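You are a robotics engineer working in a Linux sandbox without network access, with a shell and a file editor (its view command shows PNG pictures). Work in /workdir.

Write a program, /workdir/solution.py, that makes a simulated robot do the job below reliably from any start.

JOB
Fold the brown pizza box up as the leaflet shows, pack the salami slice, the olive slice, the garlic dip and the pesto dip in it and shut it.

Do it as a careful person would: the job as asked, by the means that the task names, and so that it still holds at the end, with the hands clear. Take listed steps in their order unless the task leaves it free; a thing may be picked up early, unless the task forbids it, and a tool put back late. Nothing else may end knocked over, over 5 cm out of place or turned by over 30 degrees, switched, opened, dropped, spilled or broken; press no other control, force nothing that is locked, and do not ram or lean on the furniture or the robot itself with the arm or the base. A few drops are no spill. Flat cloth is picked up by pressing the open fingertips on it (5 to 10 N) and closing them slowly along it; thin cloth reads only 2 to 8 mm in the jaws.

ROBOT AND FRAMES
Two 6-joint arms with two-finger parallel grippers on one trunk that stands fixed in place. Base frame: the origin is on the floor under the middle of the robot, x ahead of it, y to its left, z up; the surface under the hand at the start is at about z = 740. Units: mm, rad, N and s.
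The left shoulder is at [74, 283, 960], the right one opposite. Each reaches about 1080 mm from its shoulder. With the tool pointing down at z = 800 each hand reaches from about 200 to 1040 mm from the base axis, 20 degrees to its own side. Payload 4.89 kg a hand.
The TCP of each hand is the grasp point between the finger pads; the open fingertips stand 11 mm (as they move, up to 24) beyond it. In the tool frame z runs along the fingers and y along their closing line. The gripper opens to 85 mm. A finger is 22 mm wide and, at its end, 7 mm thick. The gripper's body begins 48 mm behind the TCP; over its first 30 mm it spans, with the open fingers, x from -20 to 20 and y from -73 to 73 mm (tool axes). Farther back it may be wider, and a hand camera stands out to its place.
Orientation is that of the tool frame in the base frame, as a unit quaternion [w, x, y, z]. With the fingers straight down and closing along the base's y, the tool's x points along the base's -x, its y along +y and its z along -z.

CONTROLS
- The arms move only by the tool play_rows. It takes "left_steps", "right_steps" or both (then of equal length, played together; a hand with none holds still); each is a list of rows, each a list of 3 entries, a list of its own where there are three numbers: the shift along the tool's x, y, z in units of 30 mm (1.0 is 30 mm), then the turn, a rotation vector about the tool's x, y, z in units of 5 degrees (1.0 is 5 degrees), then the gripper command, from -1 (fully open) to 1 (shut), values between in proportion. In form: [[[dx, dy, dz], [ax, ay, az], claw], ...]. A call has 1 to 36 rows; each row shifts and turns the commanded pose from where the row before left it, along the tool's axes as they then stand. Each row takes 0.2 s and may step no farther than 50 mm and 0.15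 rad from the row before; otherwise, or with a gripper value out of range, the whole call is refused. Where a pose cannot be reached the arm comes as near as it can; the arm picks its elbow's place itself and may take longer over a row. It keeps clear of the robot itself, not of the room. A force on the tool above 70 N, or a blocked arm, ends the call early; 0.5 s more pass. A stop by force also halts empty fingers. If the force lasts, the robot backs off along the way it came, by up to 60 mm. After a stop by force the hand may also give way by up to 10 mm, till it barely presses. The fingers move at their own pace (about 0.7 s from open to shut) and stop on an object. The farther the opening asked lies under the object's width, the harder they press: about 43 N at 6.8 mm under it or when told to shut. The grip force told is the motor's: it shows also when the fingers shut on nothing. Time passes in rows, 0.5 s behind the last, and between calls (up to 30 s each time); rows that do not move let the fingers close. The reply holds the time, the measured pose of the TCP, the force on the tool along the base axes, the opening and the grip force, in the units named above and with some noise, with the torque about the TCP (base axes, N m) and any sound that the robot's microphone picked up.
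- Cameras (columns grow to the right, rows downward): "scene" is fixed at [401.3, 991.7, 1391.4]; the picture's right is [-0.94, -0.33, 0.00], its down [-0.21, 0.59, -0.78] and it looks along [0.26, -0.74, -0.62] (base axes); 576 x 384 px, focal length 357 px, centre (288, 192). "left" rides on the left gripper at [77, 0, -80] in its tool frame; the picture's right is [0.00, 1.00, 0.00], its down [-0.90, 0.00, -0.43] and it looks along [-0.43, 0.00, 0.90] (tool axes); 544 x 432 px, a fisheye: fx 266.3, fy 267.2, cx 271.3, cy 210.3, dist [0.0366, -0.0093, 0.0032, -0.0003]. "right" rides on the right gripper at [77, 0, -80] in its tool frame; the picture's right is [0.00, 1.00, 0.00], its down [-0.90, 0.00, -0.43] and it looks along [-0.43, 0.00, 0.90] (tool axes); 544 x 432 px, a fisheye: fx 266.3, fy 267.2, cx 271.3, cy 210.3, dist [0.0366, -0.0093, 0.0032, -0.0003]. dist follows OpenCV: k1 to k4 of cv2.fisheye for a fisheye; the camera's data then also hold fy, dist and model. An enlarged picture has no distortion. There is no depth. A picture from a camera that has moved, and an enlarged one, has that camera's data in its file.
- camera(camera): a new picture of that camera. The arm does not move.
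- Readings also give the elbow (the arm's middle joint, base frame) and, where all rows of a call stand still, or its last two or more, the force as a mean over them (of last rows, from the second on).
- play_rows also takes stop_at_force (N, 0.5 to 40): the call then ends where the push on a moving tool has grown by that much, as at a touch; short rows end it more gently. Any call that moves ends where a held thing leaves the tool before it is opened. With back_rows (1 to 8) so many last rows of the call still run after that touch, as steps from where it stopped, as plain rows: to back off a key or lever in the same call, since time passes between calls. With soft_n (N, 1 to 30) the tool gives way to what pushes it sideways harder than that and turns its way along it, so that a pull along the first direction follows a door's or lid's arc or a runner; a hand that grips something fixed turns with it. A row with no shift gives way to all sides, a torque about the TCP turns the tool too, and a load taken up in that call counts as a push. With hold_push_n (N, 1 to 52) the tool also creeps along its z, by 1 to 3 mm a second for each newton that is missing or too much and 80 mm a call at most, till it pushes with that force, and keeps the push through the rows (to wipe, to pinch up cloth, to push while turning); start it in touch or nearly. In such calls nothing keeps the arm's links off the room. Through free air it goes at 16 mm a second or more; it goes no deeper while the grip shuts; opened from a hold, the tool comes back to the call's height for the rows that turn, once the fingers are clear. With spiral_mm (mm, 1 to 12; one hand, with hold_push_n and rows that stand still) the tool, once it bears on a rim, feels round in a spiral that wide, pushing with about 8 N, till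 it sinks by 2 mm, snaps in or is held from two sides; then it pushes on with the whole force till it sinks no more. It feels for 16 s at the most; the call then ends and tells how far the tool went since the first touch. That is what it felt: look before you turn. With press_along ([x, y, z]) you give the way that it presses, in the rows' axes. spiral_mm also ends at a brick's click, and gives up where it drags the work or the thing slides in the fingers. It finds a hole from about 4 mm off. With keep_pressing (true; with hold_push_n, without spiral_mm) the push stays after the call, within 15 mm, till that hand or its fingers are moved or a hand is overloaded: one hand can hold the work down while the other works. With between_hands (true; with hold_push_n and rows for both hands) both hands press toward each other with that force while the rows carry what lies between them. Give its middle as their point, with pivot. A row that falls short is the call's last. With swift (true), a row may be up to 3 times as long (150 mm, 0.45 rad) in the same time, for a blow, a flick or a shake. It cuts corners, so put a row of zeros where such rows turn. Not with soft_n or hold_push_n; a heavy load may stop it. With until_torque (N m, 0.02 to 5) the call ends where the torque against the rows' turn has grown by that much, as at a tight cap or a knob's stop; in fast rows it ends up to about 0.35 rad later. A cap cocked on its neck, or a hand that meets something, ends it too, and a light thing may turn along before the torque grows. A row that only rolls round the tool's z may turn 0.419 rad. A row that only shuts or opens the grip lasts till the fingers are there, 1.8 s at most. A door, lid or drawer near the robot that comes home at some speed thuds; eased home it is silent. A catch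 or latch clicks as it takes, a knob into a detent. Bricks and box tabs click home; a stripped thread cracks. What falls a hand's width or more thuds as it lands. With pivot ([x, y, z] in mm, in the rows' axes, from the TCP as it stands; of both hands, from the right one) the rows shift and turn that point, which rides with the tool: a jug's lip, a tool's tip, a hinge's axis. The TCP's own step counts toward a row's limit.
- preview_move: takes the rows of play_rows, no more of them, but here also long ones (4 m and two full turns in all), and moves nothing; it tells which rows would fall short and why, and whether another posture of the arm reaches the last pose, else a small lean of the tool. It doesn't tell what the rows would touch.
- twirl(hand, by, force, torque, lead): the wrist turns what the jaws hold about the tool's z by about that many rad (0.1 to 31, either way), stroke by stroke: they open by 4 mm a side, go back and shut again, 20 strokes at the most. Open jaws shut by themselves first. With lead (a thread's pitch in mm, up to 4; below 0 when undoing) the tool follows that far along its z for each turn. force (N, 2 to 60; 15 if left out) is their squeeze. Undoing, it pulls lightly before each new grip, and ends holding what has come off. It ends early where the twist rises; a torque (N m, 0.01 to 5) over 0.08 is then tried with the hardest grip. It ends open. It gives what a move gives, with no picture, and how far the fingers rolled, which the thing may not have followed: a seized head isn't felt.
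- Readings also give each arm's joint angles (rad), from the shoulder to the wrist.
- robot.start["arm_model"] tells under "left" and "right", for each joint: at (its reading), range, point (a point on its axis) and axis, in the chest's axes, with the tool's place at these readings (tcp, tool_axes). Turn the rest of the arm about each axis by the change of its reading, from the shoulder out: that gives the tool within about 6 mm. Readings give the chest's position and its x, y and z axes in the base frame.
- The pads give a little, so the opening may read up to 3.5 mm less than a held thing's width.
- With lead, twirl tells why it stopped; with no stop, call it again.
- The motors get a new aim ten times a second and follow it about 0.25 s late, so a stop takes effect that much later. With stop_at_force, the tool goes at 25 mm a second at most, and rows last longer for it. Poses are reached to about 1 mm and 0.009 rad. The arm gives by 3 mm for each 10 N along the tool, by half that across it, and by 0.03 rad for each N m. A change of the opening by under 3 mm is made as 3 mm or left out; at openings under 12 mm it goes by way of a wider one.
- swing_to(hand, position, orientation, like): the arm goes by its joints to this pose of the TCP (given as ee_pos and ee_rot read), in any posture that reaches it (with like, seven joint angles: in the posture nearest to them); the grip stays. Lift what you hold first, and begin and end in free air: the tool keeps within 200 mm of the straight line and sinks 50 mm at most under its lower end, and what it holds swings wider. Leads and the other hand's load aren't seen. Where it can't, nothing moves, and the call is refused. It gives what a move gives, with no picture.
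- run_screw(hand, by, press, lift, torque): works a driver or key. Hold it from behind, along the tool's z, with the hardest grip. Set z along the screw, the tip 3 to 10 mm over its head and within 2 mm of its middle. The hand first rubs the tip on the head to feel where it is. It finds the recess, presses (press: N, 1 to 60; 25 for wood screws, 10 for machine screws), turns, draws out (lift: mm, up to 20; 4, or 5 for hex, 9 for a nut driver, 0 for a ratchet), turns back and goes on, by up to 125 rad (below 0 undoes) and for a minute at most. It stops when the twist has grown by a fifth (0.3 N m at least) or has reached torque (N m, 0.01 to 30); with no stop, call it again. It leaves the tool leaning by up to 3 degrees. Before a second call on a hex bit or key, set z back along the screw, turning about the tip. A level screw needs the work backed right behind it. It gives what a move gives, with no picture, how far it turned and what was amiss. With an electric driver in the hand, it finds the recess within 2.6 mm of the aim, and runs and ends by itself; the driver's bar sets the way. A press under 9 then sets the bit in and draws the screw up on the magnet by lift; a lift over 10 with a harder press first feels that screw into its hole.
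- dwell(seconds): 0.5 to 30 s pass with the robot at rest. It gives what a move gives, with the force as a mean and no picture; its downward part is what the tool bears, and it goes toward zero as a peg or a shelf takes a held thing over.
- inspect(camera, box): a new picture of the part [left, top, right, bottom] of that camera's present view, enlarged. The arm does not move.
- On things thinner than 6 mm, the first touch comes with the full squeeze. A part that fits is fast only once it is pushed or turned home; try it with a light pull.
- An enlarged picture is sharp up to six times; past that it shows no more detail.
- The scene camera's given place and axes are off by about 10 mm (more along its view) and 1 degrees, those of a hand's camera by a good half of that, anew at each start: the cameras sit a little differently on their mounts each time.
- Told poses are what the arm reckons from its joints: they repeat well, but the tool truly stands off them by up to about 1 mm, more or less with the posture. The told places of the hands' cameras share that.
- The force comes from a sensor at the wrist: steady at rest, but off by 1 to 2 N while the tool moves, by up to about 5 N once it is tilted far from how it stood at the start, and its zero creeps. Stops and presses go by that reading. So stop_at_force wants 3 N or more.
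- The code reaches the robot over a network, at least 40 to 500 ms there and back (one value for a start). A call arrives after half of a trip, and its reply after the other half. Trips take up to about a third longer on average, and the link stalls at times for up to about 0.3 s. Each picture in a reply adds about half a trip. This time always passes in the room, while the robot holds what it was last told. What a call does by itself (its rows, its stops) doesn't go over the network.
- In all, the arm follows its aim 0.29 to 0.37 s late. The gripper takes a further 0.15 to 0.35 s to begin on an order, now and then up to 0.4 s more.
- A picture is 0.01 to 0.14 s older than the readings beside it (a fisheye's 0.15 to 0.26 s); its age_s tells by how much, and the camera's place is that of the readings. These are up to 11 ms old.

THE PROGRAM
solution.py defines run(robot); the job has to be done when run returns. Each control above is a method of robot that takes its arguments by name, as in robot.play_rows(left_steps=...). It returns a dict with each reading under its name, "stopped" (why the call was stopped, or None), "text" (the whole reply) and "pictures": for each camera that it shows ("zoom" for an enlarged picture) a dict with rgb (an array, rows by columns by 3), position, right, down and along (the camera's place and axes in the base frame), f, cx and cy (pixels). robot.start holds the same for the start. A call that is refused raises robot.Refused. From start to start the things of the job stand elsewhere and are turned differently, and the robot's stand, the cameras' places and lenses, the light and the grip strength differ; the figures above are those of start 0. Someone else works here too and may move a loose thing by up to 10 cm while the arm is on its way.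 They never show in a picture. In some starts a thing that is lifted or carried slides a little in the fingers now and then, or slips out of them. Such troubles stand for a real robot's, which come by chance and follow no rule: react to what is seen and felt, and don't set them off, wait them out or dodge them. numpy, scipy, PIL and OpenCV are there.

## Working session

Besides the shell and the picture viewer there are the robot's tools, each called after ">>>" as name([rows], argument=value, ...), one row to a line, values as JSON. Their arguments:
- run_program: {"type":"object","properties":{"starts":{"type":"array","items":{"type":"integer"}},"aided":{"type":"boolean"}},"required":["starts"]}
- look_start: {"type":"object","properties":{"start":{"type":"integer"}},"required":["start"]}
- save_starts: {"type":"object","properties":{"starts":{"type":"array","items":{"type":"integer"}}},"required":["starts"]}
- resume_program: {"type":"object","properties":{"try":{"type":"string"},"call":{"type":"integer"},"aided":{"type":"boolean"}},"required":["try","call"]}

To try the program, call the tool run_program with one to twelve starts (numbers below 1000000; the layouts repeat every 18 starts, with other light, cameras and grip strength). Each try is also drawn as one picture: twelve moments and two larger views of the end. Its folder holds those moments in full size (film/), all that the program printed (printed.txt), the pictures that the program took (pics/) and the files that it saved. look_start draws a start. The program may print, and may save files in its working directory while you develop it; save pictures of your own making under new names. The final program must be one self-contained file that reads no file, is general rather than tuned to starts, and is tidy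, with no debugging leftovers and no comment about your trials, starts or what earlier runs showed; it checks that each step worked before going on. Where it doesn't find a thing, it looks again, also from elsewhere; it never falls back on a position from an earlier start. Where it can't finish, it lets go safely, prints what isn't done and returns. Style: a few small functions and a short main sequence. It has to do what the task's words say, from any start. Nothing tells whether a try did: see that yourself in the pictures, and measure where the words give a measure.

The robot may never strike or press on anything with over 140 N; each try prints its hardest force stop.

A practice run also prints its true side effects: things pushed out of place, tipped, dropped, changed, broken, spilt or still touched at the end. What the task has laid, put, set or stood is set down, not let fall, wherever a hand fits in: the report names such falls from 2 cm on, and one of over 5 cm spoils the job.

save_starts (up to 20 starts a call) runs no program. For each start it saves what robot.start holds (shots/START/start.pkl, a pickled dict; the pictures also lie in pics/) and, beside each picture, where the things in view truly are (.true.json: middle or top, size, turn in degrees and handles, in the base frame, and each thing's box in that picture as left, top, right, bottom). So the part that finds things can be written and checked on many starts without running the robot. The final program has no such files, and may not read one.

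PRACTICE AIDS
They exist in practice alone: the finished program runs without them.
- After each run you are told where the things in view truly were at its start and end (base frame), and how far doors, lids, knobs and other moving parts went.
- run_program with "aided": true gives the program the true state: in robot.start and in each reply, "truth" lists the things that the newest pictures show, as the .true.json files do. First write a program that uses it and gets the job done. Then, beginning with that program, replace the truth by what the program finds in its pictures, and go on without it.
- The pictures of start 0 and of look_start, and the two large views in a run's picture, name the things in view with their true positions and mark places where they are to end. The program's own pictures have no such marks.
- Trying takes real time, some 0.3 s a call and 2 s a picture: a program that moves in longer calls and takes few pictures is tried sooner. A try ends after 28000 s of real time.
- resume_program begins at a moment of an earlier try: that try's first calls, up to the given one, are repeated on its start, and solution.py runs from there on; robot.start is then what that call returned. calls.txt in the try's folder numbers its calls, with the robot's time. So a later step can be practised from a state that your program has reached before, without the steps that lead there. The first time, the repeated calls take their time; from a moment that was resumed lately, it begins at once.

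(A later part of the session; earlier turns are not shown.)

>>> run_program(starts=[0,8,15,1,3,10,14,17], aided=true)

```text
start 0: the program ran to its end; ended at 677 s after 277 calls; force stops 0; side effects: none; picture: runs/045_start0/film.png
truly, at the start (base frame, mm): brown pizza box middle [662.0, 275.0, 741.0], turned 18.0 degrees; salami slice middle [921.0, -108.0, 760.0], turned 73.0 degrees; brown pizza box inside top [662.0, 276.0, 743.0], turned 18.0 degrees; olive slice middle [843.0, -83.0, 760.0], turned 73.0 degrees; garlic dip middle [753.0, -92.0, 763.0], turned 73.0 degrees; pesto dip middle [736.0, -13.0, 763.0], turned 73.0 degrees; pump piston middle [698.0, -280.0, 754.0], turned -90.0 degrees; pump spring middle [628.0, -325.0, 753.0], turned -90.0 degrees; soap valve middle [598.0, -255.0, 752.0], turned -90.0 degrees; brown pizza box left back ear middle [515.0, 355.0, 741.0], turned to 0.0 degrees (shut 90.0, open 0.0); brown pizza box back wall middle [625.0, 391.0, 741.0], turned to -0.0 degrees (shut 90.0, open 0.0); brown pizza box left side middle [551.0, 239.0, 741.0], turned to 0.0 degrees (shut 90.0, open 0.0); leaflet middle [887.0, -440.0, 873.0], turned -90.0 degrees; brown pizza box left lid wing middle [487.0, 473.0, 741.0], turned to 0.0 degrees (shut 90.0, open 0.0); bristle head middle [528.0, -325.0, 759.0], turned -90.0 degrees; brown pizza box lid middle [590.0, 502.0, 741.0], turned to 0.0 degrees (shut 90.0, open 0.0)
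truly, at the end (base frame, mm): brown pizza box middle [602.0, 190.0, 741.0], turned 12.0 degrees; salami slice middle [592.0, 152.0, 753.0], turned 16.0 degrees; brown pizza box inside top [601.0, 192.0, 743.0], turned 12.0 degrees; olive slice middle [577.0, 215.0, 753.0], turned 22.0 degrees; garlic dip middle [672.0, 172.0, 756.0], turned 62.0 degrees; pesto dip middle [659.0, 230.0, 756.0], turned 50.0 degrees; brown pizza box lid flap middle [549.0, 439.0, 925.0], turned to 65.8 degrees (shut 90.0, open 0.0); brown pizza box left front ear middle [552.0, 82.0, 774.0], turned to 85.5 degrees (shut 90.0, open 0.0); brown pizza box inner wall middle [628.0, 67.0, 781.0], turned to 64.7 degrees (shut 90.0, open 0.0); brown pizza box right lid wing middle [651.0, 391.0, 857.0], turned to 79.9 degrees (shut 90.0, open 0.0); brown pizza box wall top middle [632.0, 49.0, 762.0], turned to 55.6 degrees (shut 90.0, open 0.0); brown pizza box lid middle [560.0, 383.0, 841.0], turned to 1.6 degrees (shut 90.0, open 0.0); brown pizza box front wall middle [627.0, 73.0, 750.0], turned to 19.7 degrees (shut 90.0, open 0.0); brown pizza box left lid wing middle [474.0, 353.0, 857.0], turned to 80.0 degrees (shut 90.0, open 0.0); brown pizza box right front ear middle [692.0, 111.0, 774.0], turned to 82.4 degrees (shut 90.0, open 0.0); brown pizza box left side middle [505.0, 170.0, 765.0], turned to 71.7 degrees (shut 90.0, open 0.0)
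truly, parts that move: brown pizza box left back ear turns from 90 (shut) to 0 (open) degrees: 0 at the start, -11.3 to 142.7 on the way, 85.1 at the end; brown pizza box back wall turns from 90 (shut) to 0 (open) degrees: -0 at the start, -0.3 to 106.4 on the way, 43.6 at the end; brown pizza box left side turns from 90 (shut) to 0 (open) degrees: 0 at the start, 0 to 140 on the way, 71.7 at the end; brown pizza box left lid wing turns from 90 (shut) to 0 (open) degrees: 0 at the start, 0 to 157.8 on the way, 80 at the end; brown pizza box lid turns from 90 (shut) to 0 (open) degrees: 0 at the start, -0.5 to 14.1 on the way, 1.6 at the end; brown pizza box right back ear turns from 90 (shut) to 0 (open) degrees: 0 at the start, -7.9 to 141.2 on the way, 84.2 at the end; brown pizza box right side turns from 90 (shut) to 0 (open) degrees: 0 at the start, 0 to 138.4 on the way, 71.6 at the end; brown pizza box right lid wing turns from 90 (shut) to 0 (open) degrees: 0 at the start, 0 to 157.4 on the way, 79.9 at the end

start 8: the program ran to its end; ended at 712 s after 286 calls; force stops 0; side effects: none; picture: runs/045_start8/film.png
truly, at the start (base frame, mm): brown pizza box middle [774.0, 219.0, 741.0], turned 11.0 degrees; salami slice middle [838.0, -121.0, 760.0], turned -89.0 degrees; brown pizza box inside top [774.0, 221.0, 743.0], turned 11.0 degrees; olive slice middle [920.0, -119.0, 760.0], turned -89.0 degrees; garlic dip middle [1002.0, -83.0, 763.0], turned -89.0 degrees; pesto dip middle [1044.0, -152.0, 763.0], turned -89.0 degrees; brown pizza box left back ear middle [637.0, 316.0, 741.0], turned to 0.0 degrees (shut 90.0, open 0.0); brown pizza box left side middle [660.0, 197.0, 741.0], turned to 0.0 degrees (shut 90.0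, open 0.0); brown pizza box back wall middle [751.0, 339.0, 741.0], turned to -0.0 degrees (shut 90.0, open 0.0); brown pizza box left lid wing middle [624.0, 436.0, 741.0], turned to 0.0 degrees (shut 90.0, open 0.0); soap valve middle [698.0, -305.0, 752.0], turned -90.0 degrees; bristle head middle [628.0, -375.0, 759.0], turned -90.0 degrees; brown pizza box left front ear middle [683.0, 77.0, 741.0], turned to -0.0 degrees (shut 90.0, open 0.0); pump spring middle [728.0, -375.0, 753.0], turned -90.0 degrees; brown pizza box lid middle [730.0, 453.0, 741.0], turned to 0.0 degrees (shut 90.0, open 0.0); pump piston middle [798.0, -330.0, 754.0], turned -90.0 degrees
truly, at the end (base frame, mm): brown pizza box inside top [711.0, 142.0, 743.0], turned 19.0 degrees; brown pizza box wall top middle [742.0, 52.0, 792.0], turned to 87.3 degrees (shut 90.0, open 0.0); brown pizza box front wall middle [743.0, 49.0, 767.0], turned to 89.4 degrees (shut 90.0, open 0.0); brown pizza box lid flap middle [740.0, 60.0, 771.0], turned to 87.3 degrees (shut 90.0, open 0.0); brown pizza box inner wall middle [741.0, 56.0, 767.0], turned to 91.9 degrees (shut 90.0, open 0.0); brown pizza box lid middle [709.0, 147.0, 792.0], turned to 92.4 degrees (shut 90.0, open 0.0); brown pizza box back wall middle [680.0, 233.0, 767.0], turned to 87.5 degrees (shut 90.0, open 0.0); soap valve middle [698.0, -305.0, 752.0], turned -90.0 degrees; brown pizza box left lid wing middle [629.0, 116.0, 772.0], turned to 93.9 degrees (shut 90.0, open 0.0); brown pizza box left side middle [625.0, 111.0, 767.0], turned to 90.8 degrees (shut 90.0, open 0.0); serving board middle [938.0, -119.0, 745.0], turned -89.0 degrees; brown pizza box right side middle [798.0, 171.0, 767.0], turned to 90.4 degrees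 (shut 90.0, open 0.0); pump piston middle [798.0, -330.0, 754.0], turned -90.0 degrees; pump spring middle [728.0, -375.0, 753.0], turned -90.0 degrees; bristle head middle [628.0, -375.0, 759.0], turned -90.0 degrees; leaflet middle [1014.0, 235.0, 885.0], turned -89.0 degrees
truly, parts that move: brown pizza box left back ear turns from 90 (shut) to 0 (open) degrees: 0 at the start, -11.3 to 145 on the way, 89.5 at the end; brown pizza box left side turns from 90 (shut) to 0 (open) degrees: 0 at the start, 0 to 140 on the way, 90.8 at the end; brown pizza box back wall turns from 90 (shut) to 0 (open) degrees: -0 at the start, -0 to 90.5 on the way, 87.5 at the end; brown pizza box left lid wing turns from 90 (shut) to 0 (open) degrees: 0 at the start, -0.1 to 157.6 on the way, 93.9 at the end; brown pizza box left front ear turns from 90 (shut) to 0 (open) degrees: -0 at the start, -11.3 to 145.7 on the way, 89.6 at the end; brown pizza box lid turns from 90 (shut) to 0 (open) degrees: 0 at the start, -0.6 to 92.4 on the way, 92.4 at the end; brown pizza box right back ear turns from 90 (shut) to 0 (open) degrees: 0 at the start, -5.1 to 144.7 on the way, 89.5 at the end; brown pizza box right side turns from 90 (shut) to 0 (open) degrees: 0 at the start, 0 to 137 on the way, 90.4 at the end

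start 15: the program ran to its end; ended at 599 s after 228 calls; force stops 0; side effects: none; picture: runs/045_start15/film.png
truly, at the start (base frame, mm): brown pizza box middle [813.0, 68.0, 741.0], turned 19.0 degrees; salami slice middle [1025.0, -189.0, 760.0], turned 114.0 degrees; brown pizza box inside top [812.0, 69.0, 743.0], turned 19.0 degrees; olive slice middle [950.0, -223.0, 760.0], turned 114.0 degrees; garlic dip middle [889.0, -289.0, 763.0], turned 114.0 degrees; pesto dip middle [823.0, -242.0, 763.0], turned 114.0 degrees; brown pizza box left lid wing middle [633.0, 261.0, 741.0], turned to 0.0 degrees (shut 90.0, open 0.0); brown pizza box left back ear middle [663.0, 144.0, 741.0], turned to 0.0 degrees (shut 90.0, open 0.0); bristle head middle [678.0, -475.0, 759.0], turned -90.0 degrees; brown pizza box lid middle [735.0, 293.0, 741.0], turned to 0.0 degrees (shut 90.0, open 0.0); brown pizza box back wall middle [773.0, 183.0, 741.0], turned to -0.0 degrees (shut 90.0, open 0.0); soap valve middle [748.0, -405.0, 752.0], turned -90.0 degrees; brown pizza box left side middle [702.0, 30.0, 741.0], turned to 0.0 degrees (shut 90.0, open 0.0); brown pizza box lid flap middle [698.0, 399.0, 741.0], turned to 0.0 degrees (shut 90.0, open 0.0); pump spring middle [778.0, -475.0, 753.0], turned -90.0 degrees; brown pizza box right lid wing middle [835.0, 331.0, 741.0], turned to 0.0 degrees (shut 90.0, open 0.0)
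truly, at the end (base frame, mm): brown pizza box middle [762.0, 137.0, 741.0], turned 20.0 degrees; salami slice middle [1002.0, -199.0, 760.0], turned 113.0 degrees; brown pizza box inside top [761.0, 139.0, 743.0], turned 20.0 degrees; olive slice middle [724.0, 164.0, 753.0], turned -160.0 degrees; garlic dip middle [889.0, -289.0, 763.0], turned 114.0 degrees; pesto dip middle [824.0, -242.0, 763.0], turned 114.0 degrees; serving board middle [934.0, -230.0, 745.0], turned 114.0 degrees; brown pizza box lid flap middle [668.0, 393.0, 908.0], turned to 66.0 degrees (shut 90.0, open 0.0); brown pizza box right lid wing middle [776.0, 353.0, 847.0], turned to 89.0 degrees (shut 90.0, open 0.0); brown pizza box lid middle [691.0, 332.0, 830.0], turned to 1.2 degrees (shut 90.0, open 0.0); brown pizza box left lid wing middle [613.0, 293.0, 847.0], turned to 93.4 degrees (shut 90.0, open 0.0); brown pizza box wall top middle [794.0, 49.0, 792.0], turned to 87.4 degrees (shut 90.0, open 0.0); brown pizza box front wall middle [795.0, 46.0, 767.0], turned to 89.4 degrees (shut 90.0, open 0.0); brown pizza box inner wall middle [793.0, 53.0, 767.0], turned to 91.7 degrees (shut 90.0, open 0.0); brown pizza box back wall middle [722.0, 247.0, 757.0], turned to 37.9 degrees (shut 90.0, open 0.0); brown pizza box right back ear middle [789.0, 248.0, 766.0], turned to 86.8 degrees (shut 90.0, open 0.0)
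truly, parts that move: brown pizza box left lid wing turns from 90 (shut) to 0 (open) degrees: 0 at the start, 0 to 156.1 on the way, 93.4 at the end; brown pizza box left back ear turns from 90 (shut) to 0 (open) degrees: 0 at the start, -7.4 to 144.7 on the way, 86.2 at the end; brown pizza box lid turns from 90 (shut) to 0 (open) degrees: 0 at the start, -0.6 to 12.6 on the way, 1.2 at the end; brown pizza box back wall turns from 90 (shut) to 0 (open) degrees: -0 at the start, -0 to 88.6 on the way, 37.9 at the end; brown pizza box left side turns from 90 (shut) to 0 (open) degrees: 0 at the start, 0 to 138.1 on the way, 90.2 at the end; brown pizza box lid flap turns from 90 (shut) to 0 (open) degrees: 0 at the start, -0.2 to 112.1 on the way, 66 at the end; brown pizza box right lid wing turns from 90 (shut) to 0 (open) degrees: 0 at the start, 0 to 157.8 on the way, 89 at the end; brown pizza box right back ear turns from 90 (shut) to 0 (open) degrees: 0 at the start, -5.5 to 144.8 on the way, 86.8 at the end
Not done: the salami slice could not be picked up

start 1: the program ran to its end; ended at 696 s after 280 calls; force stops 0; side effects: none; picture: runs/045_start1/film.png
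truly, at the start (base frame, mm): brown pizza box middle [809.0, 128.0, 741.0], turned 2.0 degrees; salami slice middle [739.0, -165.0, 760.0], turned -96.0 degrees; brown pizza box inside top [809.0, 129.0, 743.0], turned 2.0 degrees; olive slice middle [821.0, -174.0, 760.0], turned -96.0 degrees; garlic dip middle [907.0, -148.0, 763.0], turned -96.0 degrees; pesto dip middle [939.0, -222.0, 763.0], turned -96.0 degrees; brown pizza box left back ear middle [689.0, 245.0, 741.0], turned to 0.0 degrees (shut 90.0, open 0.0); brown pizza box left side middle [693.0, 124.0, 741.0], turned to 0.0 degrees (shut 90.0, open 0.0); brown pizza box back wall middle [805.0, 249.0, 741.0], turned to -0.0 degrees (shut 90.0, open 0.0); brown pizza box left lid wing middle [695.0, 366.0, 741.0], turned to 0.0 degrees (shut 90.0, open 0.0); soap valve middle [748.0, -405.0, 752.0], turned -90.0 degrees; bristle head middle [678.0, -475.0, 759.0], turned -90.0 degrees; brown pizza box left front ear middle [697.0, 1.0, 741.0], turned to -0.0 degrees (shut 90.0, open 0.0); brown pizza box lid middle [802.0, 366.0, 741.0], turned to 0.0 degrees (shut 90.0, open 0.0); pump spring middle [778.0, -475.0, 753.0], turned -90.0 degrees; pump piston middle [848.0, -430.0, 754.0], turned -90.0 degrees
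truly, at the end (base frame, mm): brown pizza box inside top [763.0, 130.0, 743.0], turned 21.0 degrees; brown pizza box wall top middle [797.0, 41.0, 792.0], turned to 87.4 degrees (shut 90.0, open 0.0); serving board middle [839.0, -176.0, 745.0], turned -96.0 degrees; brown pizza box front wall middle [798.0, 38.0, 767.0], turned to 89.4 degrees (shut 90.0, open 0.0); brown pizza box lid flap middle [794.0, 49.0, 772.0], turned to 87.4 degrees (shut 90.0, open 0.0); brown pizza box inner wall middle [795.0, 44.0, 767.0], turned to 91.8 degrees (shut 90.0, open 0.0); brown pizza box lid middle [761.0, 135.0, 792.0], turned to 92.2 degrees (shut 90.0, open 0.0); brown pizza box back wall middle [729.0, 220.0, 767.0], turned to 87.4 degrees (shut 90.0, open 0.0); brown pizza box left lid wing middle [680.0, 101.0, 772.0], turned to 88.9 degrees (shut 90.0, open 0.0); brown pizza box left side middle [678.0, 96.0, 767.0], turned to 90.2 degrees (shut 90.0, open 0.0); brown pizza box right lid wing middle [843.0, 163.0, 772.0], turned to 90.1 degrees (shut 90.0, open 0.0); brown pizza box right side middle [849.0, 161.0, 767.0], turned to 90.4 degrees (shut 90.0, open 0.0); leaflet middle [1064.0, 152.0, 885.0], turned -89.0 degrees; pump piston middle [848.0, -430.0, 754.0], turned -90.0 degrees; bristle head middle [678.0, -475.0, 759.0], turned -90.0 degrees
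truly, parts that move: brown pizza box left back ear turns from 90 (shut) to 0 (open) degrees: 0 at the start, -8.1 to 143.5 on the way, 89.5 at the end; brown pizza box left side turns from 90 (shut) to 0 (open) degrees: 0 at the start, 0 to 138.5 on the way, 90.2 at the end; brown pizza box back wall turns from 90 (shut) to 0 (open) degrees: -0 at the start, -0 to 90.5 on the way, 87.4 at the end; brown pizza box left lid wing turns from 90 (shut) to 0 (open) degrees: 0 at the start, 0 to 155.1 on the way, 88.9 at the end; brown pizza box left front ear turns from 90 (shut) to 0 (open) degrees: -0 at the start, -8.2 to 142.6 on the way, 89.6 at the end; brown pizza box lid turns from 90 (shut) to 0 (open) degrees: 0 at the start, -0.6 to 92.2 on the way, 92.2 at the end; brown pizza box right back ear turns from 90 (shut) to 0 (open) degrees: 0 at the start, -5.9 to 144 on the way, 89.5 at the end; brown pizza box right side turns from 90 (shut) to 0 (open) degrees: 0 at the start, 0 to 137.4 on the way, 90.4 at the end

start 3: the program ran to its end; ended at 678 s after 279 calls; force stops 0; side effects: none; picture: runs/045_start3/film.png
truly, at the start (base frame, mm): brown pizza box middle [716.0, 199.0, 741.0], turned 0.0 degrees; salami slice middle [623.0, -218.0, 760.0], turned -64.0 degrees; brown pizza box inside top [716.0, 200.0, 743.0], turned 0.0 degrees; olive slice middle [696.0, -182.0, 760.0], turned -64.0 degrees; garlic dip middle [755.0, -113.0, 763.0], turned -64.0 degrees; pesto dip middle [822.0, -158.0, 763.0], turned -64.0 degrees; soap valve middle [648.0, -355.0, 752.0], turned -90.0 degrees; bristle head middle [578.0, -425.0, 759.0], turned -90.0 degrees; pump spring middle [678.0, -425.0, 753.0], turned -90.0 degrees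; brown pizza box left side middle [599.0, 198.0, 741.0], turned to 0.0 degrees (shut 90.0, open 0.0); pump piston middle [748.0, -380.0, 754.0], turned -90.0 degrees; brown pizza box left front ear middle [600.0, 76.0, 741.0], turned to -0.0 degrees (shut 90.0, open 0.0); brown pizza box left back ear middle [599.0, 320.0, 741.0], turned to 0.0 degrees (shut 90.0, open 0.0); brown pizza box front wall middle [716.0, 77.0, 741.0], turned to -0.0 degrees (shut 90.0, open 0.0); serving board middle [712.0, -174.0, 745.0], turned -64.0 degrees; brown pizza box back wall middle [716.0, 320.0, 741.0], turned to -0.0 degrees (shut 90.0, open 0.0)
truly, at the end (base frame, mm): brown pizza box inside top [665.0, 154.0, 743.0], turned 16.0 degrees; brown pizza box wall top middle [691.0, 63.0, 792.0], turned to 87.4 degrees (shut 90.0, open 0.0); serving board middle [712.0, -174.0, 745.0], turned -64.0 degrees; brown pizza box front wall middle [692.0, 60.0, 767.0], turned to 89.4 degrees (shut 90.0, open 0.0); brown pizza box inner wall middle [690.0, 67.0, 767.0], turned to 91.8 degrees (shut 90.0, open 0.0); brown pizza box lid flap middle [689.0, 71.0, 770.0], turned to 86.8 degrees (shut 90.0, open 0.0); brown pizza box lid middle [663.0, 160.0, 791.0], turned to 92.9 degrees (shut 90.0, open 0.0); brown pizza box back wall middle [638.0, 247.0, 767.0], turned to 87.5 degrees (shut 90.0, open 0.0); brown pizza box left side middle [577.0, 128.0, 767.0], turned to 90.1 degrees (shut 90.0, open 0.0); brown pizza box left lid wing middle [582.0, 133.0, 771.0], turned to 93.4 degrees (shut 90.0, open 0.0); brown pizza box right side middle [753.0, 178.0, 767.0], turned to 90.7 degrees (shut 90.0, open 0.0); soap valve middle [648.0, -355.0, 752.0], turned -90.0 degrees; pump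 piston middle [748.0, -380.0, 754.0], turned -90.0 degrees; leaflet middle [971.0, 132.0, 885.0], turned -89.0 degrees; pump spring middle [678.0, -425.0, 753.0], turned -90.0 degrees; bristle head middle [578.0, -425.0, 759.0], turned -90.0 degrees
truly, parts that move: brown pizza box left side turns from 90 (shut) to 0 (open) degrees: 0 at the start, 0 to 138.7 on the way, 90.1 at the end; brown pizza box left front ear turns from 90 (shut) to 0 (open) degrees: -0 at the start, -8.5 to 149.1 on the way, 89.6 at the end; brown pizza box left back ear turns from 90 (shut) to 0 (open) degrees: 0 at the start, -8.4 to 143.6 on the way, 89.5 at the end; brown pizza box front wall turns from 90 (shut) to 0 (open) degrees: -0 at the start, -0.1 to 90.6 on the way, 89.4 at the end; brown pizza box back wall turns from 90 (shut) to 0 (open) degrees: -0 at the start, -0 to 90.5 on the way, 87.5 at the end; brown pizza box right back ear turns from 90 (shut) to 0 (open) degrees: 0 at the start, -5.5 to 145.2 on the way, 89.5 at the end; brown pizza box lid turns from 90 (shut) to 0 (open) degrees: 0 at the start, -0.6 to 92.9 on the way, 92.9 at the end; brown pizza box right side turns from 90 (shut) to 0 (open) degrees: 0 at the start, 0 to 137.2 on the way, 90.7 at the end

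start 10: the program ran to its end; ended at 800 s after 282 calls; force stops 0; side effects: none; picture: runs/045_start10/film.png
truly, at the start (base frame, mm): brown pizza box middle [634.0, 182.0, 741.0], turned 9.0 degrees; salami slice middle [797.0, -111.0, 760.0], turned 109.0 degrees; brown pizza box inside top [634.0, 184.0, 743.0], turned 9.0 degrees; olive slice middle [719.0, -137.0, 760.0], turned 109.0 degrees; garlic dip middle [652.0, -197.0, 763.0], turned 109.0 degrees; pesto dip middle [592.0, -144.0, 763.0], turned 109.0 degrees; leaflet middle [907.0, 246.0, 885.0], turned -88.0 degrees; brown pizza box right back ear middle [731.0, 320.0, 741.0], turned to 0.0 degrees (shut 90.0, open 0.0); brown pizza box right side middle [749.0, 200.0, 741.0], turned to 0.0 degrees (shut 90.0, open 0.0); brown pizza box back wall middle [616.0, 303.0, 741.0], turned to -0.0 degrees (shut 90.0, open 0.0); brown pizza box right lid wing middle [704.0, 437.0, 741.0], turned to 0.0 degrees (shut 90.0, open 0.0); soap valve middle [598.0, -305.0, 752.0], turned -90.0 degrees; brown pizza box lid middle [599.0, 418.0, 741.0], turned to -0.0 degrees (shut 90.0, open 0.0); bristle head middle [528.0, -375.0, 759.0], turned -90.0 degrees; brown pizza box right front ear middle [767.0, 79.0, 741.0], turned to -0.0 degrees (shut 90.0, open 0.0); brown pizza box left back ear middle [501.0, 285.0, 741.0], turned to 0.0 degrees (shut 90.0, open 0.0)
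truly, at the end (base frame, mm): salami slice middle [597.0, 127.0, 753.0], turned 16.0 degrees; brown pizza box wall top middle [639.0, 75.0, 792.0], turned to 88.7 degrees (shut 90.0, open 0.0); brown pizza box lid flap middle [637.0, 84.0, 794.0], turned to 91.4 degrees (shut 90.0, open 0.0); serving board middle [702.0, -143.0, 745.0], turned 109.0 degrees; brown pizza box front wall middle [640.0, 72.0, 767.0], turned to 89.4 degrees (shut 90.0, open 0.0); brown pizza box lid middle [613.0, 173.0, 803.0], turned to 85.4 degrees (shut 90.0, open 0.0); brown pizza box left lid wing middle [511.0, 142.0, 805.0], turned to -5.9 degrees (shut 90.0, open 0.0); brown pizza box back wall middle [589.0, 260.0, 767.0], turned to 87.4 degrees (shut 90.0, open 0.0); brown pizza box right lid wing middle [698.0, 190.0, 784.0], turned to 90.6 degrees (shut 90.0, open 0.0); brown pizza box left side middle [526.0, 141.0, 767.0], turned to 89.1 degrees (shut 90.0, open 0.0); soap valve middle [598.0, -305.0, 752.0], turned -90.0 degrees; brown pizza box right side middle [703.0, 189.0, 767.0], turned to 90.6 degrees (shut 90.0, open 0.0); pump piston middle [698.0, -330.0, 754.0], turned -90.0 degrees; leaflet middle [907.0, 246.0, 885.0], turned -88.0 degrees; pump spring middle [628.0, -375.0, 753.0], turned -90.0 degrees; bristle head middle [528.0, -375.0, 759.0], turned -90.0 degrees
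truly, parts that move: brown pizza box right back ear turns from 90 (shut) to 0 (open) degrees: 0 at the start, -8.3 to 144.2 on the way, 89.5 at the end; brown pizza box right side turns from 90 (shut) to 0 (open) degrees: 0 at the start, 0 to 138.6 on the way, 90.6 at the end; brown pizza box back wall turns from 90 (shut) to 0 (open) degrees: -0 at the start, -0 to 90.5 on the way, 87.4 at the end; brown pizza box right lid wing turns from 90 (shut) to 0 (open) degrees: 0 at the start, 0 to 154.7 on the way, 90.6 at the end; brown pizza box lid turns from 90 (shut) to 0 (open) degrees: -0 at the start, -0.6 to 91.8 on the way, 85.4 at the end; brown pizza box right front ear turns from 90 (shut) to 0 (open) degrees: -0 at the start, -8.3 to 139.3 on the way, 89.6 at the end; brown pizza box left back ear turns from 90 (shut) to 0 (open) degrees: 0 at the start, -9.8 to 143.6 on the way, 89.4 at the end; brown pizza box left side turns from 90 (shut) to 0 (open) degrees: -0 at the start, -0 to 139.3 on the way, 89.1 at the end

start 14: the program ran to its end; ended at 736 s after 274 calls; force stops 0; side effects: none; picture: runs/045_start14/film.png
truly, at the start (base frame, mm): brown pizza box middle [681.0, 118.0, 741.0], turned 3.0 degrees; salami slice middle [756.0, -167.0, 760.0], turned 175.0 degrees; brown pizza box inside top [681.0, 120.0, 743.0], turned 3.0 degrees; olive slice middle [749.0, -249.0, 760.0], turned 175.0 degrees; garlic dip middle [776.0, -335.0, 763.0], turned 175.0 degrees; pesto dip middle [703.0, -368.0, 763.0], turned 175.0 degrees; brown pizza box back wall middle [674.0, 240.0, 741.0], turned to -0.0 degrees (shut 90.0, open 0.0); brown pizza box left back ear middle [558.0, 234.0, 741.0], turned to 0.0 degrees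 (shut 90.0, open 0.0); brown pizza box left side middle [564.0, 113.0, 741.0], turned to 0.0 degrees (shut 90.0, open 0.0); soap valve middle [648.0, -405.0, 752.0], turned -90.0 degrees; brown pizza box lid middle [669.0, 356.0, 741.0], turned to 0.0 degrees (shut 90.0, open 0.0); brown pizza box right back ear middle [791.0, 245.0, 741.0], turned to 0.0 degrees (shut 90.0, open 0.0); brown pizza box left lid wing middle [562.0, 354.0, 741.0], turned to 0.0 degrees (shut 90.0, open 0.0); bristle head middle [578.0, -475.0, 759.0], turned -90.0 degrees; brown pizza box right side middle [797.0, 124.0, 741.0], turned to 0.0 degrees (shut 90.0, open 0.0); pump spring middle [678.0, -475.0, 753.0], turned -90.0 degrees
truly, at the end (base frame, mm): brown pizza box inside top [664.0, 153.0, 743.0], turned 17.0 degrees; brown pizza box wall top middle [692.0, 62.0, 792.0], turned to 86.9 degrees (shut 90.0, open 0.0); brown pizza box front wall middle [693.0, 59.0, 767.0], turned to 89.4 degrees (shut 90.0, open 0.0); brown pizza box lid flap middle [690.0, 70.0, 772.0], turned to 87.3 degrees (shut 90.0, open 0.0); brown pizza box inner wall middle [691.0, 66.0, 767.0], turned to 92.3 degrees (shut 90.0, open 0.0); brown pizza box lid middle [663.0, 159.0, 792.0], turned to 92.3 degrees (shut 90.0, open 0.0); brown pizza box back wall middle [636.0, 245.0, 767.0], turned to 87.5 degrees (shut 90.0, open 0.0); serving board middle [747.0, -267.0, 745.0], turned 175.0 degrees; brown pizza box left lid wing middle [581.0, 130.0, 772.0], turned to 91.9 degrees (shut 90.0, open 0.0); brown pizza box left side middle [577.0, 125.0, 767.0], turned to 90.4 degrees (shut 90.0, open 0.0); brown pizza box right side middle [752.0, 178.0, 767.0], turned to 89.8 degrees (shut 90.0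, open 0.0); leaflet middle [964.0, 124.0, 885.0], turned -88.0 degrees; bristle head middle [578.0, -475.0, 759.0], turned -90.0 degrees
truly, parts that move: brown pizza box back wall turns from 90 (shut) to 0 (open) degrees: -0 at the start, -0 to 90.5 on the way, 87.5 at the end; brown pizza box left back ear turns from 90 (shut) to 0 (open) degrees: 0 at the start, -9.7 to 144.1 on the way, 89.5 at the end; brown pizza box left side turns from 90 (shut) to 0 (open) degrees: 0 at the start, 0 to 139.3 on the way, 90.4 at the end; brown pizza box lid turns from 90 (shut) to 0 (open) degrees: 0 at the start, -0.6 to 92.3 on the way, 92.3 at the end; brown pizza box right back ear turns from 90 (shut) to 0 (open) degrees: 0 at the start, -5.9 to 143.6 on the way, 89.4 at the end; brown pizza box left lid wing turns from 90 (shut) to 0 (open) degrees: 0 at the start, -0.2 to 154.2 on the way, 91.9 at the end; brown pizza box right side turns from 90 (shut) to 0 (open) degrees: 0 at the start, 0 to 137.4 on the way, 89.8 at the end; brown pizza box right lid wing turns from 90 (shut) to 0 (open) degrees: 0 at the start, 0 to 155 on the way, 92.3 at the end

start 17: the program ran to its end; ended at 673 s after 286 calls; force stops 0; side effects: none; picture: runs/045_start17/film.png
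truly, at the start (base frame, mm): brown pizza box middle [636.0, 145.0, 741.0], turned -10.0 degrees; salami slice middle [616.0, -226.0, 760.0], turned -75.0 degrees; brown pizza box inside top [636.0, 147.0, 743.0], turned -10.0 degrees; olive slice middle [696.0, -205.0, 760.0], turned -75.0 degrees; garlic dip middle [767.0, -150.0, 763.0], turned -75.0 degrees; pesto dip middle [824.0, -207.0, 763.0], turned -75.0 degrees; brown pizza box left side middle [521.0, 166.0, 741.0], turned to 0.0 degrees (shut 90.0, open 0.0); soap valve middle [598.0, -405.0, 752.0], turned -90.0 degrees; brown pizza box left front ear middle [499.0, 46.0, 741.0], turned to -0.0 degrees (shut 90.0, open 0.0); pump piston middle [698.0, -430.0, 754.0], turned -90.0 degrees; brown pizza box front wall middle [614.0, 26.0, 741.0], turned to -0.0 degrees (shut 90.0, open 0.0); serving board middle [713.0, -200.0, 745.0], turned -75.0 degrees; pump spring middle [628.0, -475.0, 753.0], turned -90.0 degrees; bristle head middle [528.0, -475.0, 759.0], turned -90.0 degrees; brown pizza box left back ear middle [543.0, 286.0, 741.0], turned to 0.0 degrees (shut 90.0, open 0.0); brown pizza box wall top middle [609.0, -2.0, 741.0], turned to -0.0 degrees (shut 90.0, open 0.0)
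truly, at the end (base frame, mm): brown pizza box inside top [610.0, 166.0, 743.0], turned 15.0 degrees; brown pizza box wall top middle [634.0, 74.0, 792.0], turned to 87.3 degrees (shut 90.0, open 0.0); brown pizza box front wall middle [635.0, 71.0, 767.0], turned to 89.4 degrees (shut 90.0, open 0.0); brown pizza box lid flap middle [632.0, 82.0, 771.0], turned to 87.2 degrees (shut 90.0, open 0.0); brown pizza box inner wall middle [633.0, 78.0, 767.0], turned to 91.9 degrees (shut 90.0, open 0.0); serving board middle [713.0, -200.0, 745.0], turned -75.0 degrees; brown pizza box lid middle [608.0, 171.0, 792.0], turned to 92.5 degrees (shut 90.0, open 0.0); brown pizza box back wall middle [585.0, 259.0, 767.0], turned to 87.5 degrees (shut 90.0, open 0.0); brown pizza box left lid wing middle [526.0, 146.0, 772.0], turned to 93.5 degrees (shut 90.0, open 0.0); brown pizza box left side middle [522.0, 141.0, 767.0], turned to 90.5 degrees (shut 90.0, open 0.0); brown pizza box right side middle [698.0, 188.0, 767.0], turned to 90.0 degrees (shut 90.0, open 0.0); soap valve middle [598.0, -405.0, 752.0], turned -90.0 degrees; leaflet middle [927.0, 120.0, 885.0], turned -90.0 degrees; pump piston middle [698.0, -430.0, 754.0], turned -90.0 degrees; bristle head middle [528.0, -475.0, 759.0], turned -90.0 degrees
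truly, parts that move: brown pizza box left side turns from 90 (shut) to 0 (open) degrees: 0 at the start, 0 to 139.1 on the way, 90.5 at the end; brown pizza box left front ear turns from 90 (shut) to 0 (open) degrees: -0 at the start, -9.3 to 147.5 on the way, 89.6 at the end; brown pizza box front wall turns from 90 (shut) to 0 (open) degrees: -0 at the start, -0.1 to 90.6 on the way, 89.4 at the end; brown pizza box left back ear turns from 90 (shut) to 0 (open) degrees: 0 at the start, -9.3 to 144.7 on the way, 89.5 at the end; brown pizza box wall top turns from 90 (shut) to 0 (open) degrees: -0 at the start, -0 to 97.4 on the way, 87.3 at the end; brown pizza box back wall turns from 90 (shut) to 0 (open) degrees: -0 at the start, -0 to 90.5 on the way, 87.5 at the end; brown pizza box right back ear turns from 90 (shut) to 0 (open) degrees: 0 at the start, -7.4 to 144.1 on the way, 89.4 at the end; brown pizza box lid turns from 90 (shut) to 0 (open) degrees: 0 at the start, -0.5 to 92.5 on the way, 92.5 at the end
```

```bash
cd /workdir
for s in 0 8 15 1 3 10 14 17; do echo "s$s $(grep NOTE runs/045_start$s/log.txt | grep -vE 'pressed|carried' | cut -d' ' -f3- | tr '\n' ';')"; done
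echo; grep -E " T (front|seated|bear|raised|wing|flap| )|NOTE (pinch|seat|wall)" runs/045_start0/log.txt | tail -14| cut -c1-120; grep -E "roll_wall|seat_front|turn_tray" runs/045_start0/log.txt | cut -c1-120
echo; grep -E "fold_wing|T wing" runs/045_start10/log.txt | cut -c1-230 | head -14
```

```text
s0 pinch 9.2;seat 53.9;wall 2.9;fork 2.9;fork 2.9;fork 2.9;grip 46.0 2.4;grip 44.9 2.0;grip 43.6 20.4;grip 43.6 20.5;
s8 pinch 9.2;seat 52.8;wall 9.5;fork 2.7;fork 2.7;fork 2.7;grip 44.9 2.6;grip 46.1 1.4;grip 43.5 13.6;grip 43.2 12.2;
s15 pinch 9.2;seat 52.0;wall 9.6;fork 2.9;fork 2.9;fork 3.2;grip 45.6 2.0;
s1 pinch 19.2;pinch 9.6;seat 52.0;wall 9.6;fork 2.9;fork 2.9;fork 2.9;grip 46.0 1.7;grip 46.4 1.7;grip 43.6 15.3;grip 43.6 13.4;
s3 pinch 9.1;seat 52.5;wall 9.4;fork 2.8;fork 2.8;fork 2.8;grip 45.8 1.3;grip 44.4 1.4;grip 43.8 15.7;grip 43.0 15.2;
s10 pinch 9.1;seat 52.7;wall 9.4;fork 70.7;fork 2.8;fork 2.8;grip 46.5 0.8;grip 45.8 2.1;grip 43.8 15.9;grip 43.0 16.2;
s14 pinch 13.2;pinch 9.3;seat 52.3;wall 9.6;fork 3.3;fork 2.7;fork 2.7;grip 46.5 1.4;grip 46.5 1.7;grip 42.9 9.4;grip 42.9 8.0;
s17 pinch 9.2;seat 52.5;wall 9.6;fork 70.4;fork 2.8;fork 2.8;grip 46.0 1.8;grip 45.2 1.9;grip 43.6 15.4;grip 43.6 15.1;

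89 NOTE pinch 9.2
95 T front FW=90 IW=109 LFE=90 LS=89 RFE=90 RS=88 WT=70
98 NOTE seat 53.9
102 T seated FW=90 IW=109 LFE=90 LS=88 RFE=90 RS=88 WT=70
107 T  FW=52 IW=62 LFE=85 RFE=84 RS=85 WT=52
109 NOTE wall 2.9
112 T  FW=16 IW=52 LFE=81 LS=83 RFE=80 RS=82 WT=44
117 T  FW=16 IW=52 LFE=81 LS=83 RFE=80 RS=82 WT=44
123 T bear-1 FW=16 IW=52 LBE=85 LFE=80 LS=81 RFE=80 RS=82 WT=44
129 T bear1 FW=16 IW=52 LBE=85 LFE=80 LS=81 RBE=84 RFE=80 RS=81 WT=44
135 T raised BW=37 FW=16 IW=52 LBE=85 LFE=80 LS=81 RBE=84 RFE=80 RS=80 WT=44
147 T wing-1 BW=38 FW=16 IW=52 LBE=85 LFE=80 LS=81 RBE=84 RFE=80 RS=80 WT=44
159 T wing1 BW=38 FW=16 IW=52 LBE=85 LFE=80 LS=81 RBE=84 RFE=80 RS=80 WT=44
166 T flap BW=38 FW=16 IW=52 LBE=85 LFE=80 LS=81 RBE=84 RFE=80 RS=80 WT=44
85 roll_wall r (-0.0 -92.1 80.9) d (-0.0 -0.5 0.7) F (0.4 -2.8 1.4) op 86.1 | (-3.7 2.2 43.9) 
86 roll_wall r (-0.4 -86.3 55.1) d (-0.4 0.7 4.8) F (0.6 1.7 7.5) op 24.1 | (-3.1 1.3 43.5) 
87 roll_wall r (-0.6 -86.5 39.7) d (-0.6 1.0 2.3) F (-1.0 2.6 4.7) op 24.1 | (-3.0 1.5 43.3) 
88 roll_wall r (-0.6 -90.5 41.1) d (-0.6 2.0 -0.6) F (1.7 8.3 -2.7) op 15.6 | (-3.1 -0.2 43.9) 
89 roll_wall r (-0.5 -93.2 41.7) d (-0.5 -0.2 0.2) F (-3.4 -1.5 -2.5) op 9.2 | (-3.1 -0.9 43.8) 
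91 roll_wall r (-0.0 -93.3 97.4) d (-0.0 -0.3 -0.3) F (-0.3 0.2 0.0) op 40.0 | (-2.8 -0.6 43.5) 
96 seat_front r (-0.3 -90.7 85.0) d (-0.3 1.4 0.6) F (-0.5 0.1 0.4) op 0.0 | (-3.0 -0.8 43.7) 
97 seat_front r (-0.5 -90.9 79.0) d (0.0 0.0 0.0) F (-1.2 0.7 2.4) op 0.0 | (-3.1 -0.6 43.6) TOUCH
98 seat_front r (-0.5 -90.2 78.3) d (0.0 0.7 -0.7) F (-10.2 -10.3 44.0) op 0.0 | (-2.6 0.7 43.2) 
99 seat_front r (-1.1 -88.7 94.6) d (-0.7 2.2 -24.4) F (-0.6 -0.2 -0.3) op 0.0 | (-3.6 0.3 45.5) 
100 seat_front r (-0.6 -88.8 120.9) d (0.5 -0.1 0.9) F (-0.8 0.1 0.1) op 0.0 | (-3.2 -0.1 45.5) 
108 turn_tray r (-0.9 -93.3 104.4) d (-0.9 -0.3 1.2) F (-0.4 0.3 0.2) op 36.0 | (-0.2 -0.7 0.2) 
109 turn_tray r (-0.3 -93.6 52.3) d (-0.3 -0.6 -0.3) F (-0.6 0.2 0.2) op 2.9 | (-0.2 -0.1 -0.1) 
110 turn_tray r (14.7 -172.9 122.3) d (-0.1 -0.6 -0.3) F (-0.6 0.0 -0.3) op 36.0 | (-0.3 -0.1 0.0) 

138 fold_wing l (-157.5 321.6 191.5) d (0.0 0.0 0.0) F (0.3 -1.2 0.4) op 70.7 | (-3.5 0.3 45.1) left hand out of reach, approached as far as the arm can: row 27 (row 27: the arm would meet the robot's body; short by 5.0 mm and 0.0
139 fold_wing l (-126.7 263.1 141.7) d (0.0 0.0 0.0) F (-0.3 -1.1 0.4) op 70.7 | (-3.5 0.7 44.5) left hand out of reach, approached as far as the arm can: row 3 (row 3: the arm would meet the robot's body; short by 8.0 mm and 0.0 
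140 fold_wing l (-126.7 262.8 141.3) d (0.0 0.0 0.0) F (0.6 -1.0 0.5) op 2.8 | (-3.8 0.3 45.0) left hand out of reach, approached as far as the arm can: row 1 (row 1: the arm would meet the robot's body; short by 3.0 mm and 0.087 
142 fold_wing l (-126.5 262.5 141.9) d (0.0 0.0 0.0) F (-0.4 -2.4 -0.2) op 2.8 | (-3.5 0.3 45.0) left hand out of reach, approached as far as the arm can: row 1 (row 1: the arm would meet the robot's body; short by 4.0 mm and 0.10
143 fold_wing l (-110.8 275.4 119.0) d (0.4 0.1 0.6) F (0.2 -1.1 0.3) op 66.5 | (-3.2 0.8 43.3) 
144 fold_wing l (-90.2 255.6 143.5) d (-0.1 -0.4 -0.3) F (-1.4 -1.9 -0.1) op 50.8 | (-3.1 0.3 43.5) 
145 fold_wing l (-82.7 254.8 149.9) d (-0.0 0.1 0.0) F (-0.3 -1.3 0.0) op 11.5 | (-2.9 0.2 43.2) 
147 fold_wing l (-133.0 321.9 148.2) d (0.7 -0.3 0.1) F (0.1 -2.0 0.3) op 54.9 | (-3.1 -0.4 43.5) 
149 T wing-1 BW=38 FW=89 IW=90 LBE=87 LFE=90 LS=90 RBE=87 RFE=90 RS=91 WT=89
150 fold_wing l (142.9 289.2 162.5) d (0.0 0.4 -0.4) F (0.7 -1.8 1.0) op 70.0 | (-2.8 0.3 42.9) 
151 fold_wing l (128.0 263.5 141.6) d (0.7 0.2 0.2) F (-0.6 -2.2 0.4) op 2.8 | (-2.5 0.2 43.2) 
152 fold_wing l (64.2 243.2 166.1) d (0.3 1.2 -0.6) F (-1.0 -1.7 -0.3) op 3.1 | (-1.7 0.5 42.8) 
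154 fold_wing l (111.2 264.1 217.0) d (0.5 0.8 -1.1) F (-0.3 -1.5 0.1) op 30.1 | (-2.0 0.5 42.8) 
155 fold_wing l (111.7 276.6 117.3) d (0.5 1.3 -1.1) F (0.6 -2.0 0.8) op 67.9 | (-1.5 0.6 42.7) 
```

```bash
cd /workdir; grep -E "pull_closer|food \[" runs/045_start15/log.txt | cut -c1-150 | head -24; for s in 0 8 15 1 3 10 14 17; do echo "s$s $(grep -E 'T full' runs/045_start$s/log.txt | cut -d' ' -f4-) | $(grep -E 'T raised' runs/045_start$s/log.txt | grep -oE '(BW|LID)=[0-9-]+' | tr '\n' ' ')"; done
```

```text
173 food [1025.0, -189.0, 760.0] 114.0 0
175 food [950.0, -223.0, 760.0] 114.0 0
195 food [1025.0, -189.0, 760.0] 114.0 0
196 pull_closer r (134.4 -396.0 67.1) d (0.2 0.8 1.0) F (-0.7 -0.3 0.5) op 30.0 | (-0.5 -1.5 -0.8) 
197 pull_closer r (134.8 -396.3 52.9) d (0.0 0.0 0.0) F (-0.8 -0.5 0.8) op 30.0 | (-0.5 -1.9 -0.9) TOUCH
198 pull_closer r (50.1 -402.1 53.7) d (0.2 0.0 0.8) F (-0.9 -0.4 0.8) op 30.0 | (-0.7 -1.7 -0.8) 
199 pull_closer r (48.8 -402.8 92.9) d (-1.1 -0.7 0.0) F (-1.4 0.1 0.4) op 30.0 | (-0.9 -1.3 -0.4) 
200 pull_closer r (49.5 -402.6 120.4) d (0.7 0.3 0.4) F (-0.3 -0.3 0.1) op 30.0 | (-0.4 -1.7 -1.4) 
202 food [1020.0, -191.0, 760.0] 115.0 0
203 pull_closer r (128.8 -397.3 65.4) d (-0.0 -0.3 -0.7) F (-0.9 -0.3 0.0) op 29.6 | (-0.9 -1.5 -0.7) 
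204 pull_closer r (129.4 -397.6 53.0) d (0.0 0.0 0.0) F (-0.9 -0.7 0.9) op 29.6 | (-0.8 -1.3 -0.7) TOUCH
205 pull_closer r (44.9 -404.3 53.6) d (0.2 0.7 0.6) F (-0.9 -0.2 0.6) op 29.6 | (-0.9 -1.5 -0.6) 
206 pull_closer r (44.4 -404.2 93.2) d (-0.3 0.8 0.2) F (-0.9 -0.3 0.1) op 29.6 | (-0.0 -1.5 -0.6) 
207 pull_closer r (44.2 -404.3 119.8) d (-0.1 -0.1 -0.2) F (-0.3 -0.3 -0.2) op 29.6 | (-0.4 -1.3 -0.8) 
209 food [1018.0, -192.0, 760.0] 115.0 0
210 pull_closer r (126.8 -396.5 66.6) d (0.2 0.8 0.5) F (-1.1 -0.4 1.1) op 30.0 | (-0.5 -1.5 -1.2) 
211 pull_closer r (127.1 -397.2 52.4) d (0.0 0.0 0.0) F (-1.1 -0.0 0.5) op 30.0 | (-0.9 -1.5 -1.3) TOUCH
212 pull_closer r (42.3 -404.4 52.4) d (-0.1 0.2 0.0) F (-0.7 -0.2 0.0) op 30.0 | (-0.9 -1.7 -1.4) 
213 pull_closer r (42.9 -404.3 92.3) d (0.6 0.2 -0.1) F (-0.7 -0.1 1.1) op 30.0 | (-0.8 -1.4 -0.9) 
214 pull_closer r (42.5 -404.3 119.6) d (-0.4 0.0 -0.4) F (-0.6 0.6 0.1) op 30.0 | (-0.7 -1.6 -1.1) 
216 food [1010.0, -195.0, 760.0] 116.0 0
217 pull_closer r (118.2 -396.6 66.8) d (0.1 0.7 0.7) F (-0.6 0.3 1.2) op 30.0 | (-0.7 -1.2 -0.5) 
218 pull_closer r (118.1 -396.7 52.7) d (0.0 0.0 0.0) F (-1.0 0.1 0.1) op 30.0 | (-0.7 -1.2 -0.8) TOUCH
219 pull_closer r (33.2 -406.1 54.0) d (-0.3 -0.6 1.3) F (-0.7 -0.2 0.0) op 30.0 | (-0.8 -1.4 -0.6) 
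s0 FL=66 FW=22 IW=64 LFE=80 LW=94 RBE=84 RFE=80 RW=94 WT=55 | BW=37 
s8 FL=66 FW=89 IW=92 LFE=90 LW=94 RBE=86 RFE=90 RW=95 WT=88 | BW=37 
s15  | BW=37 
s1 FL=66 FW=89 IW=92 LFE=90 LID=2 LW=89 RFE=90 RW=91 WT=88 | BW=36 
s3 FL=66 FW=89 IW=92 LFE=90 LW=94 RFE=90 RW=94 WT=88 | BW=37 
s10 FL=66 FW=89 IW=90 LFE=90 RFE=90 RW=93 WT=89 | BW=37 
s14 FL=66 FW=89 IW=92 LFE=90 LW=92 RBE=86 RW=93 WT=87 | BW=37 
s17 FL=66 FW=89 IW=92 LFE=90 LW=94 RFE=90 RW=94 WT=87 | BW=37 
```

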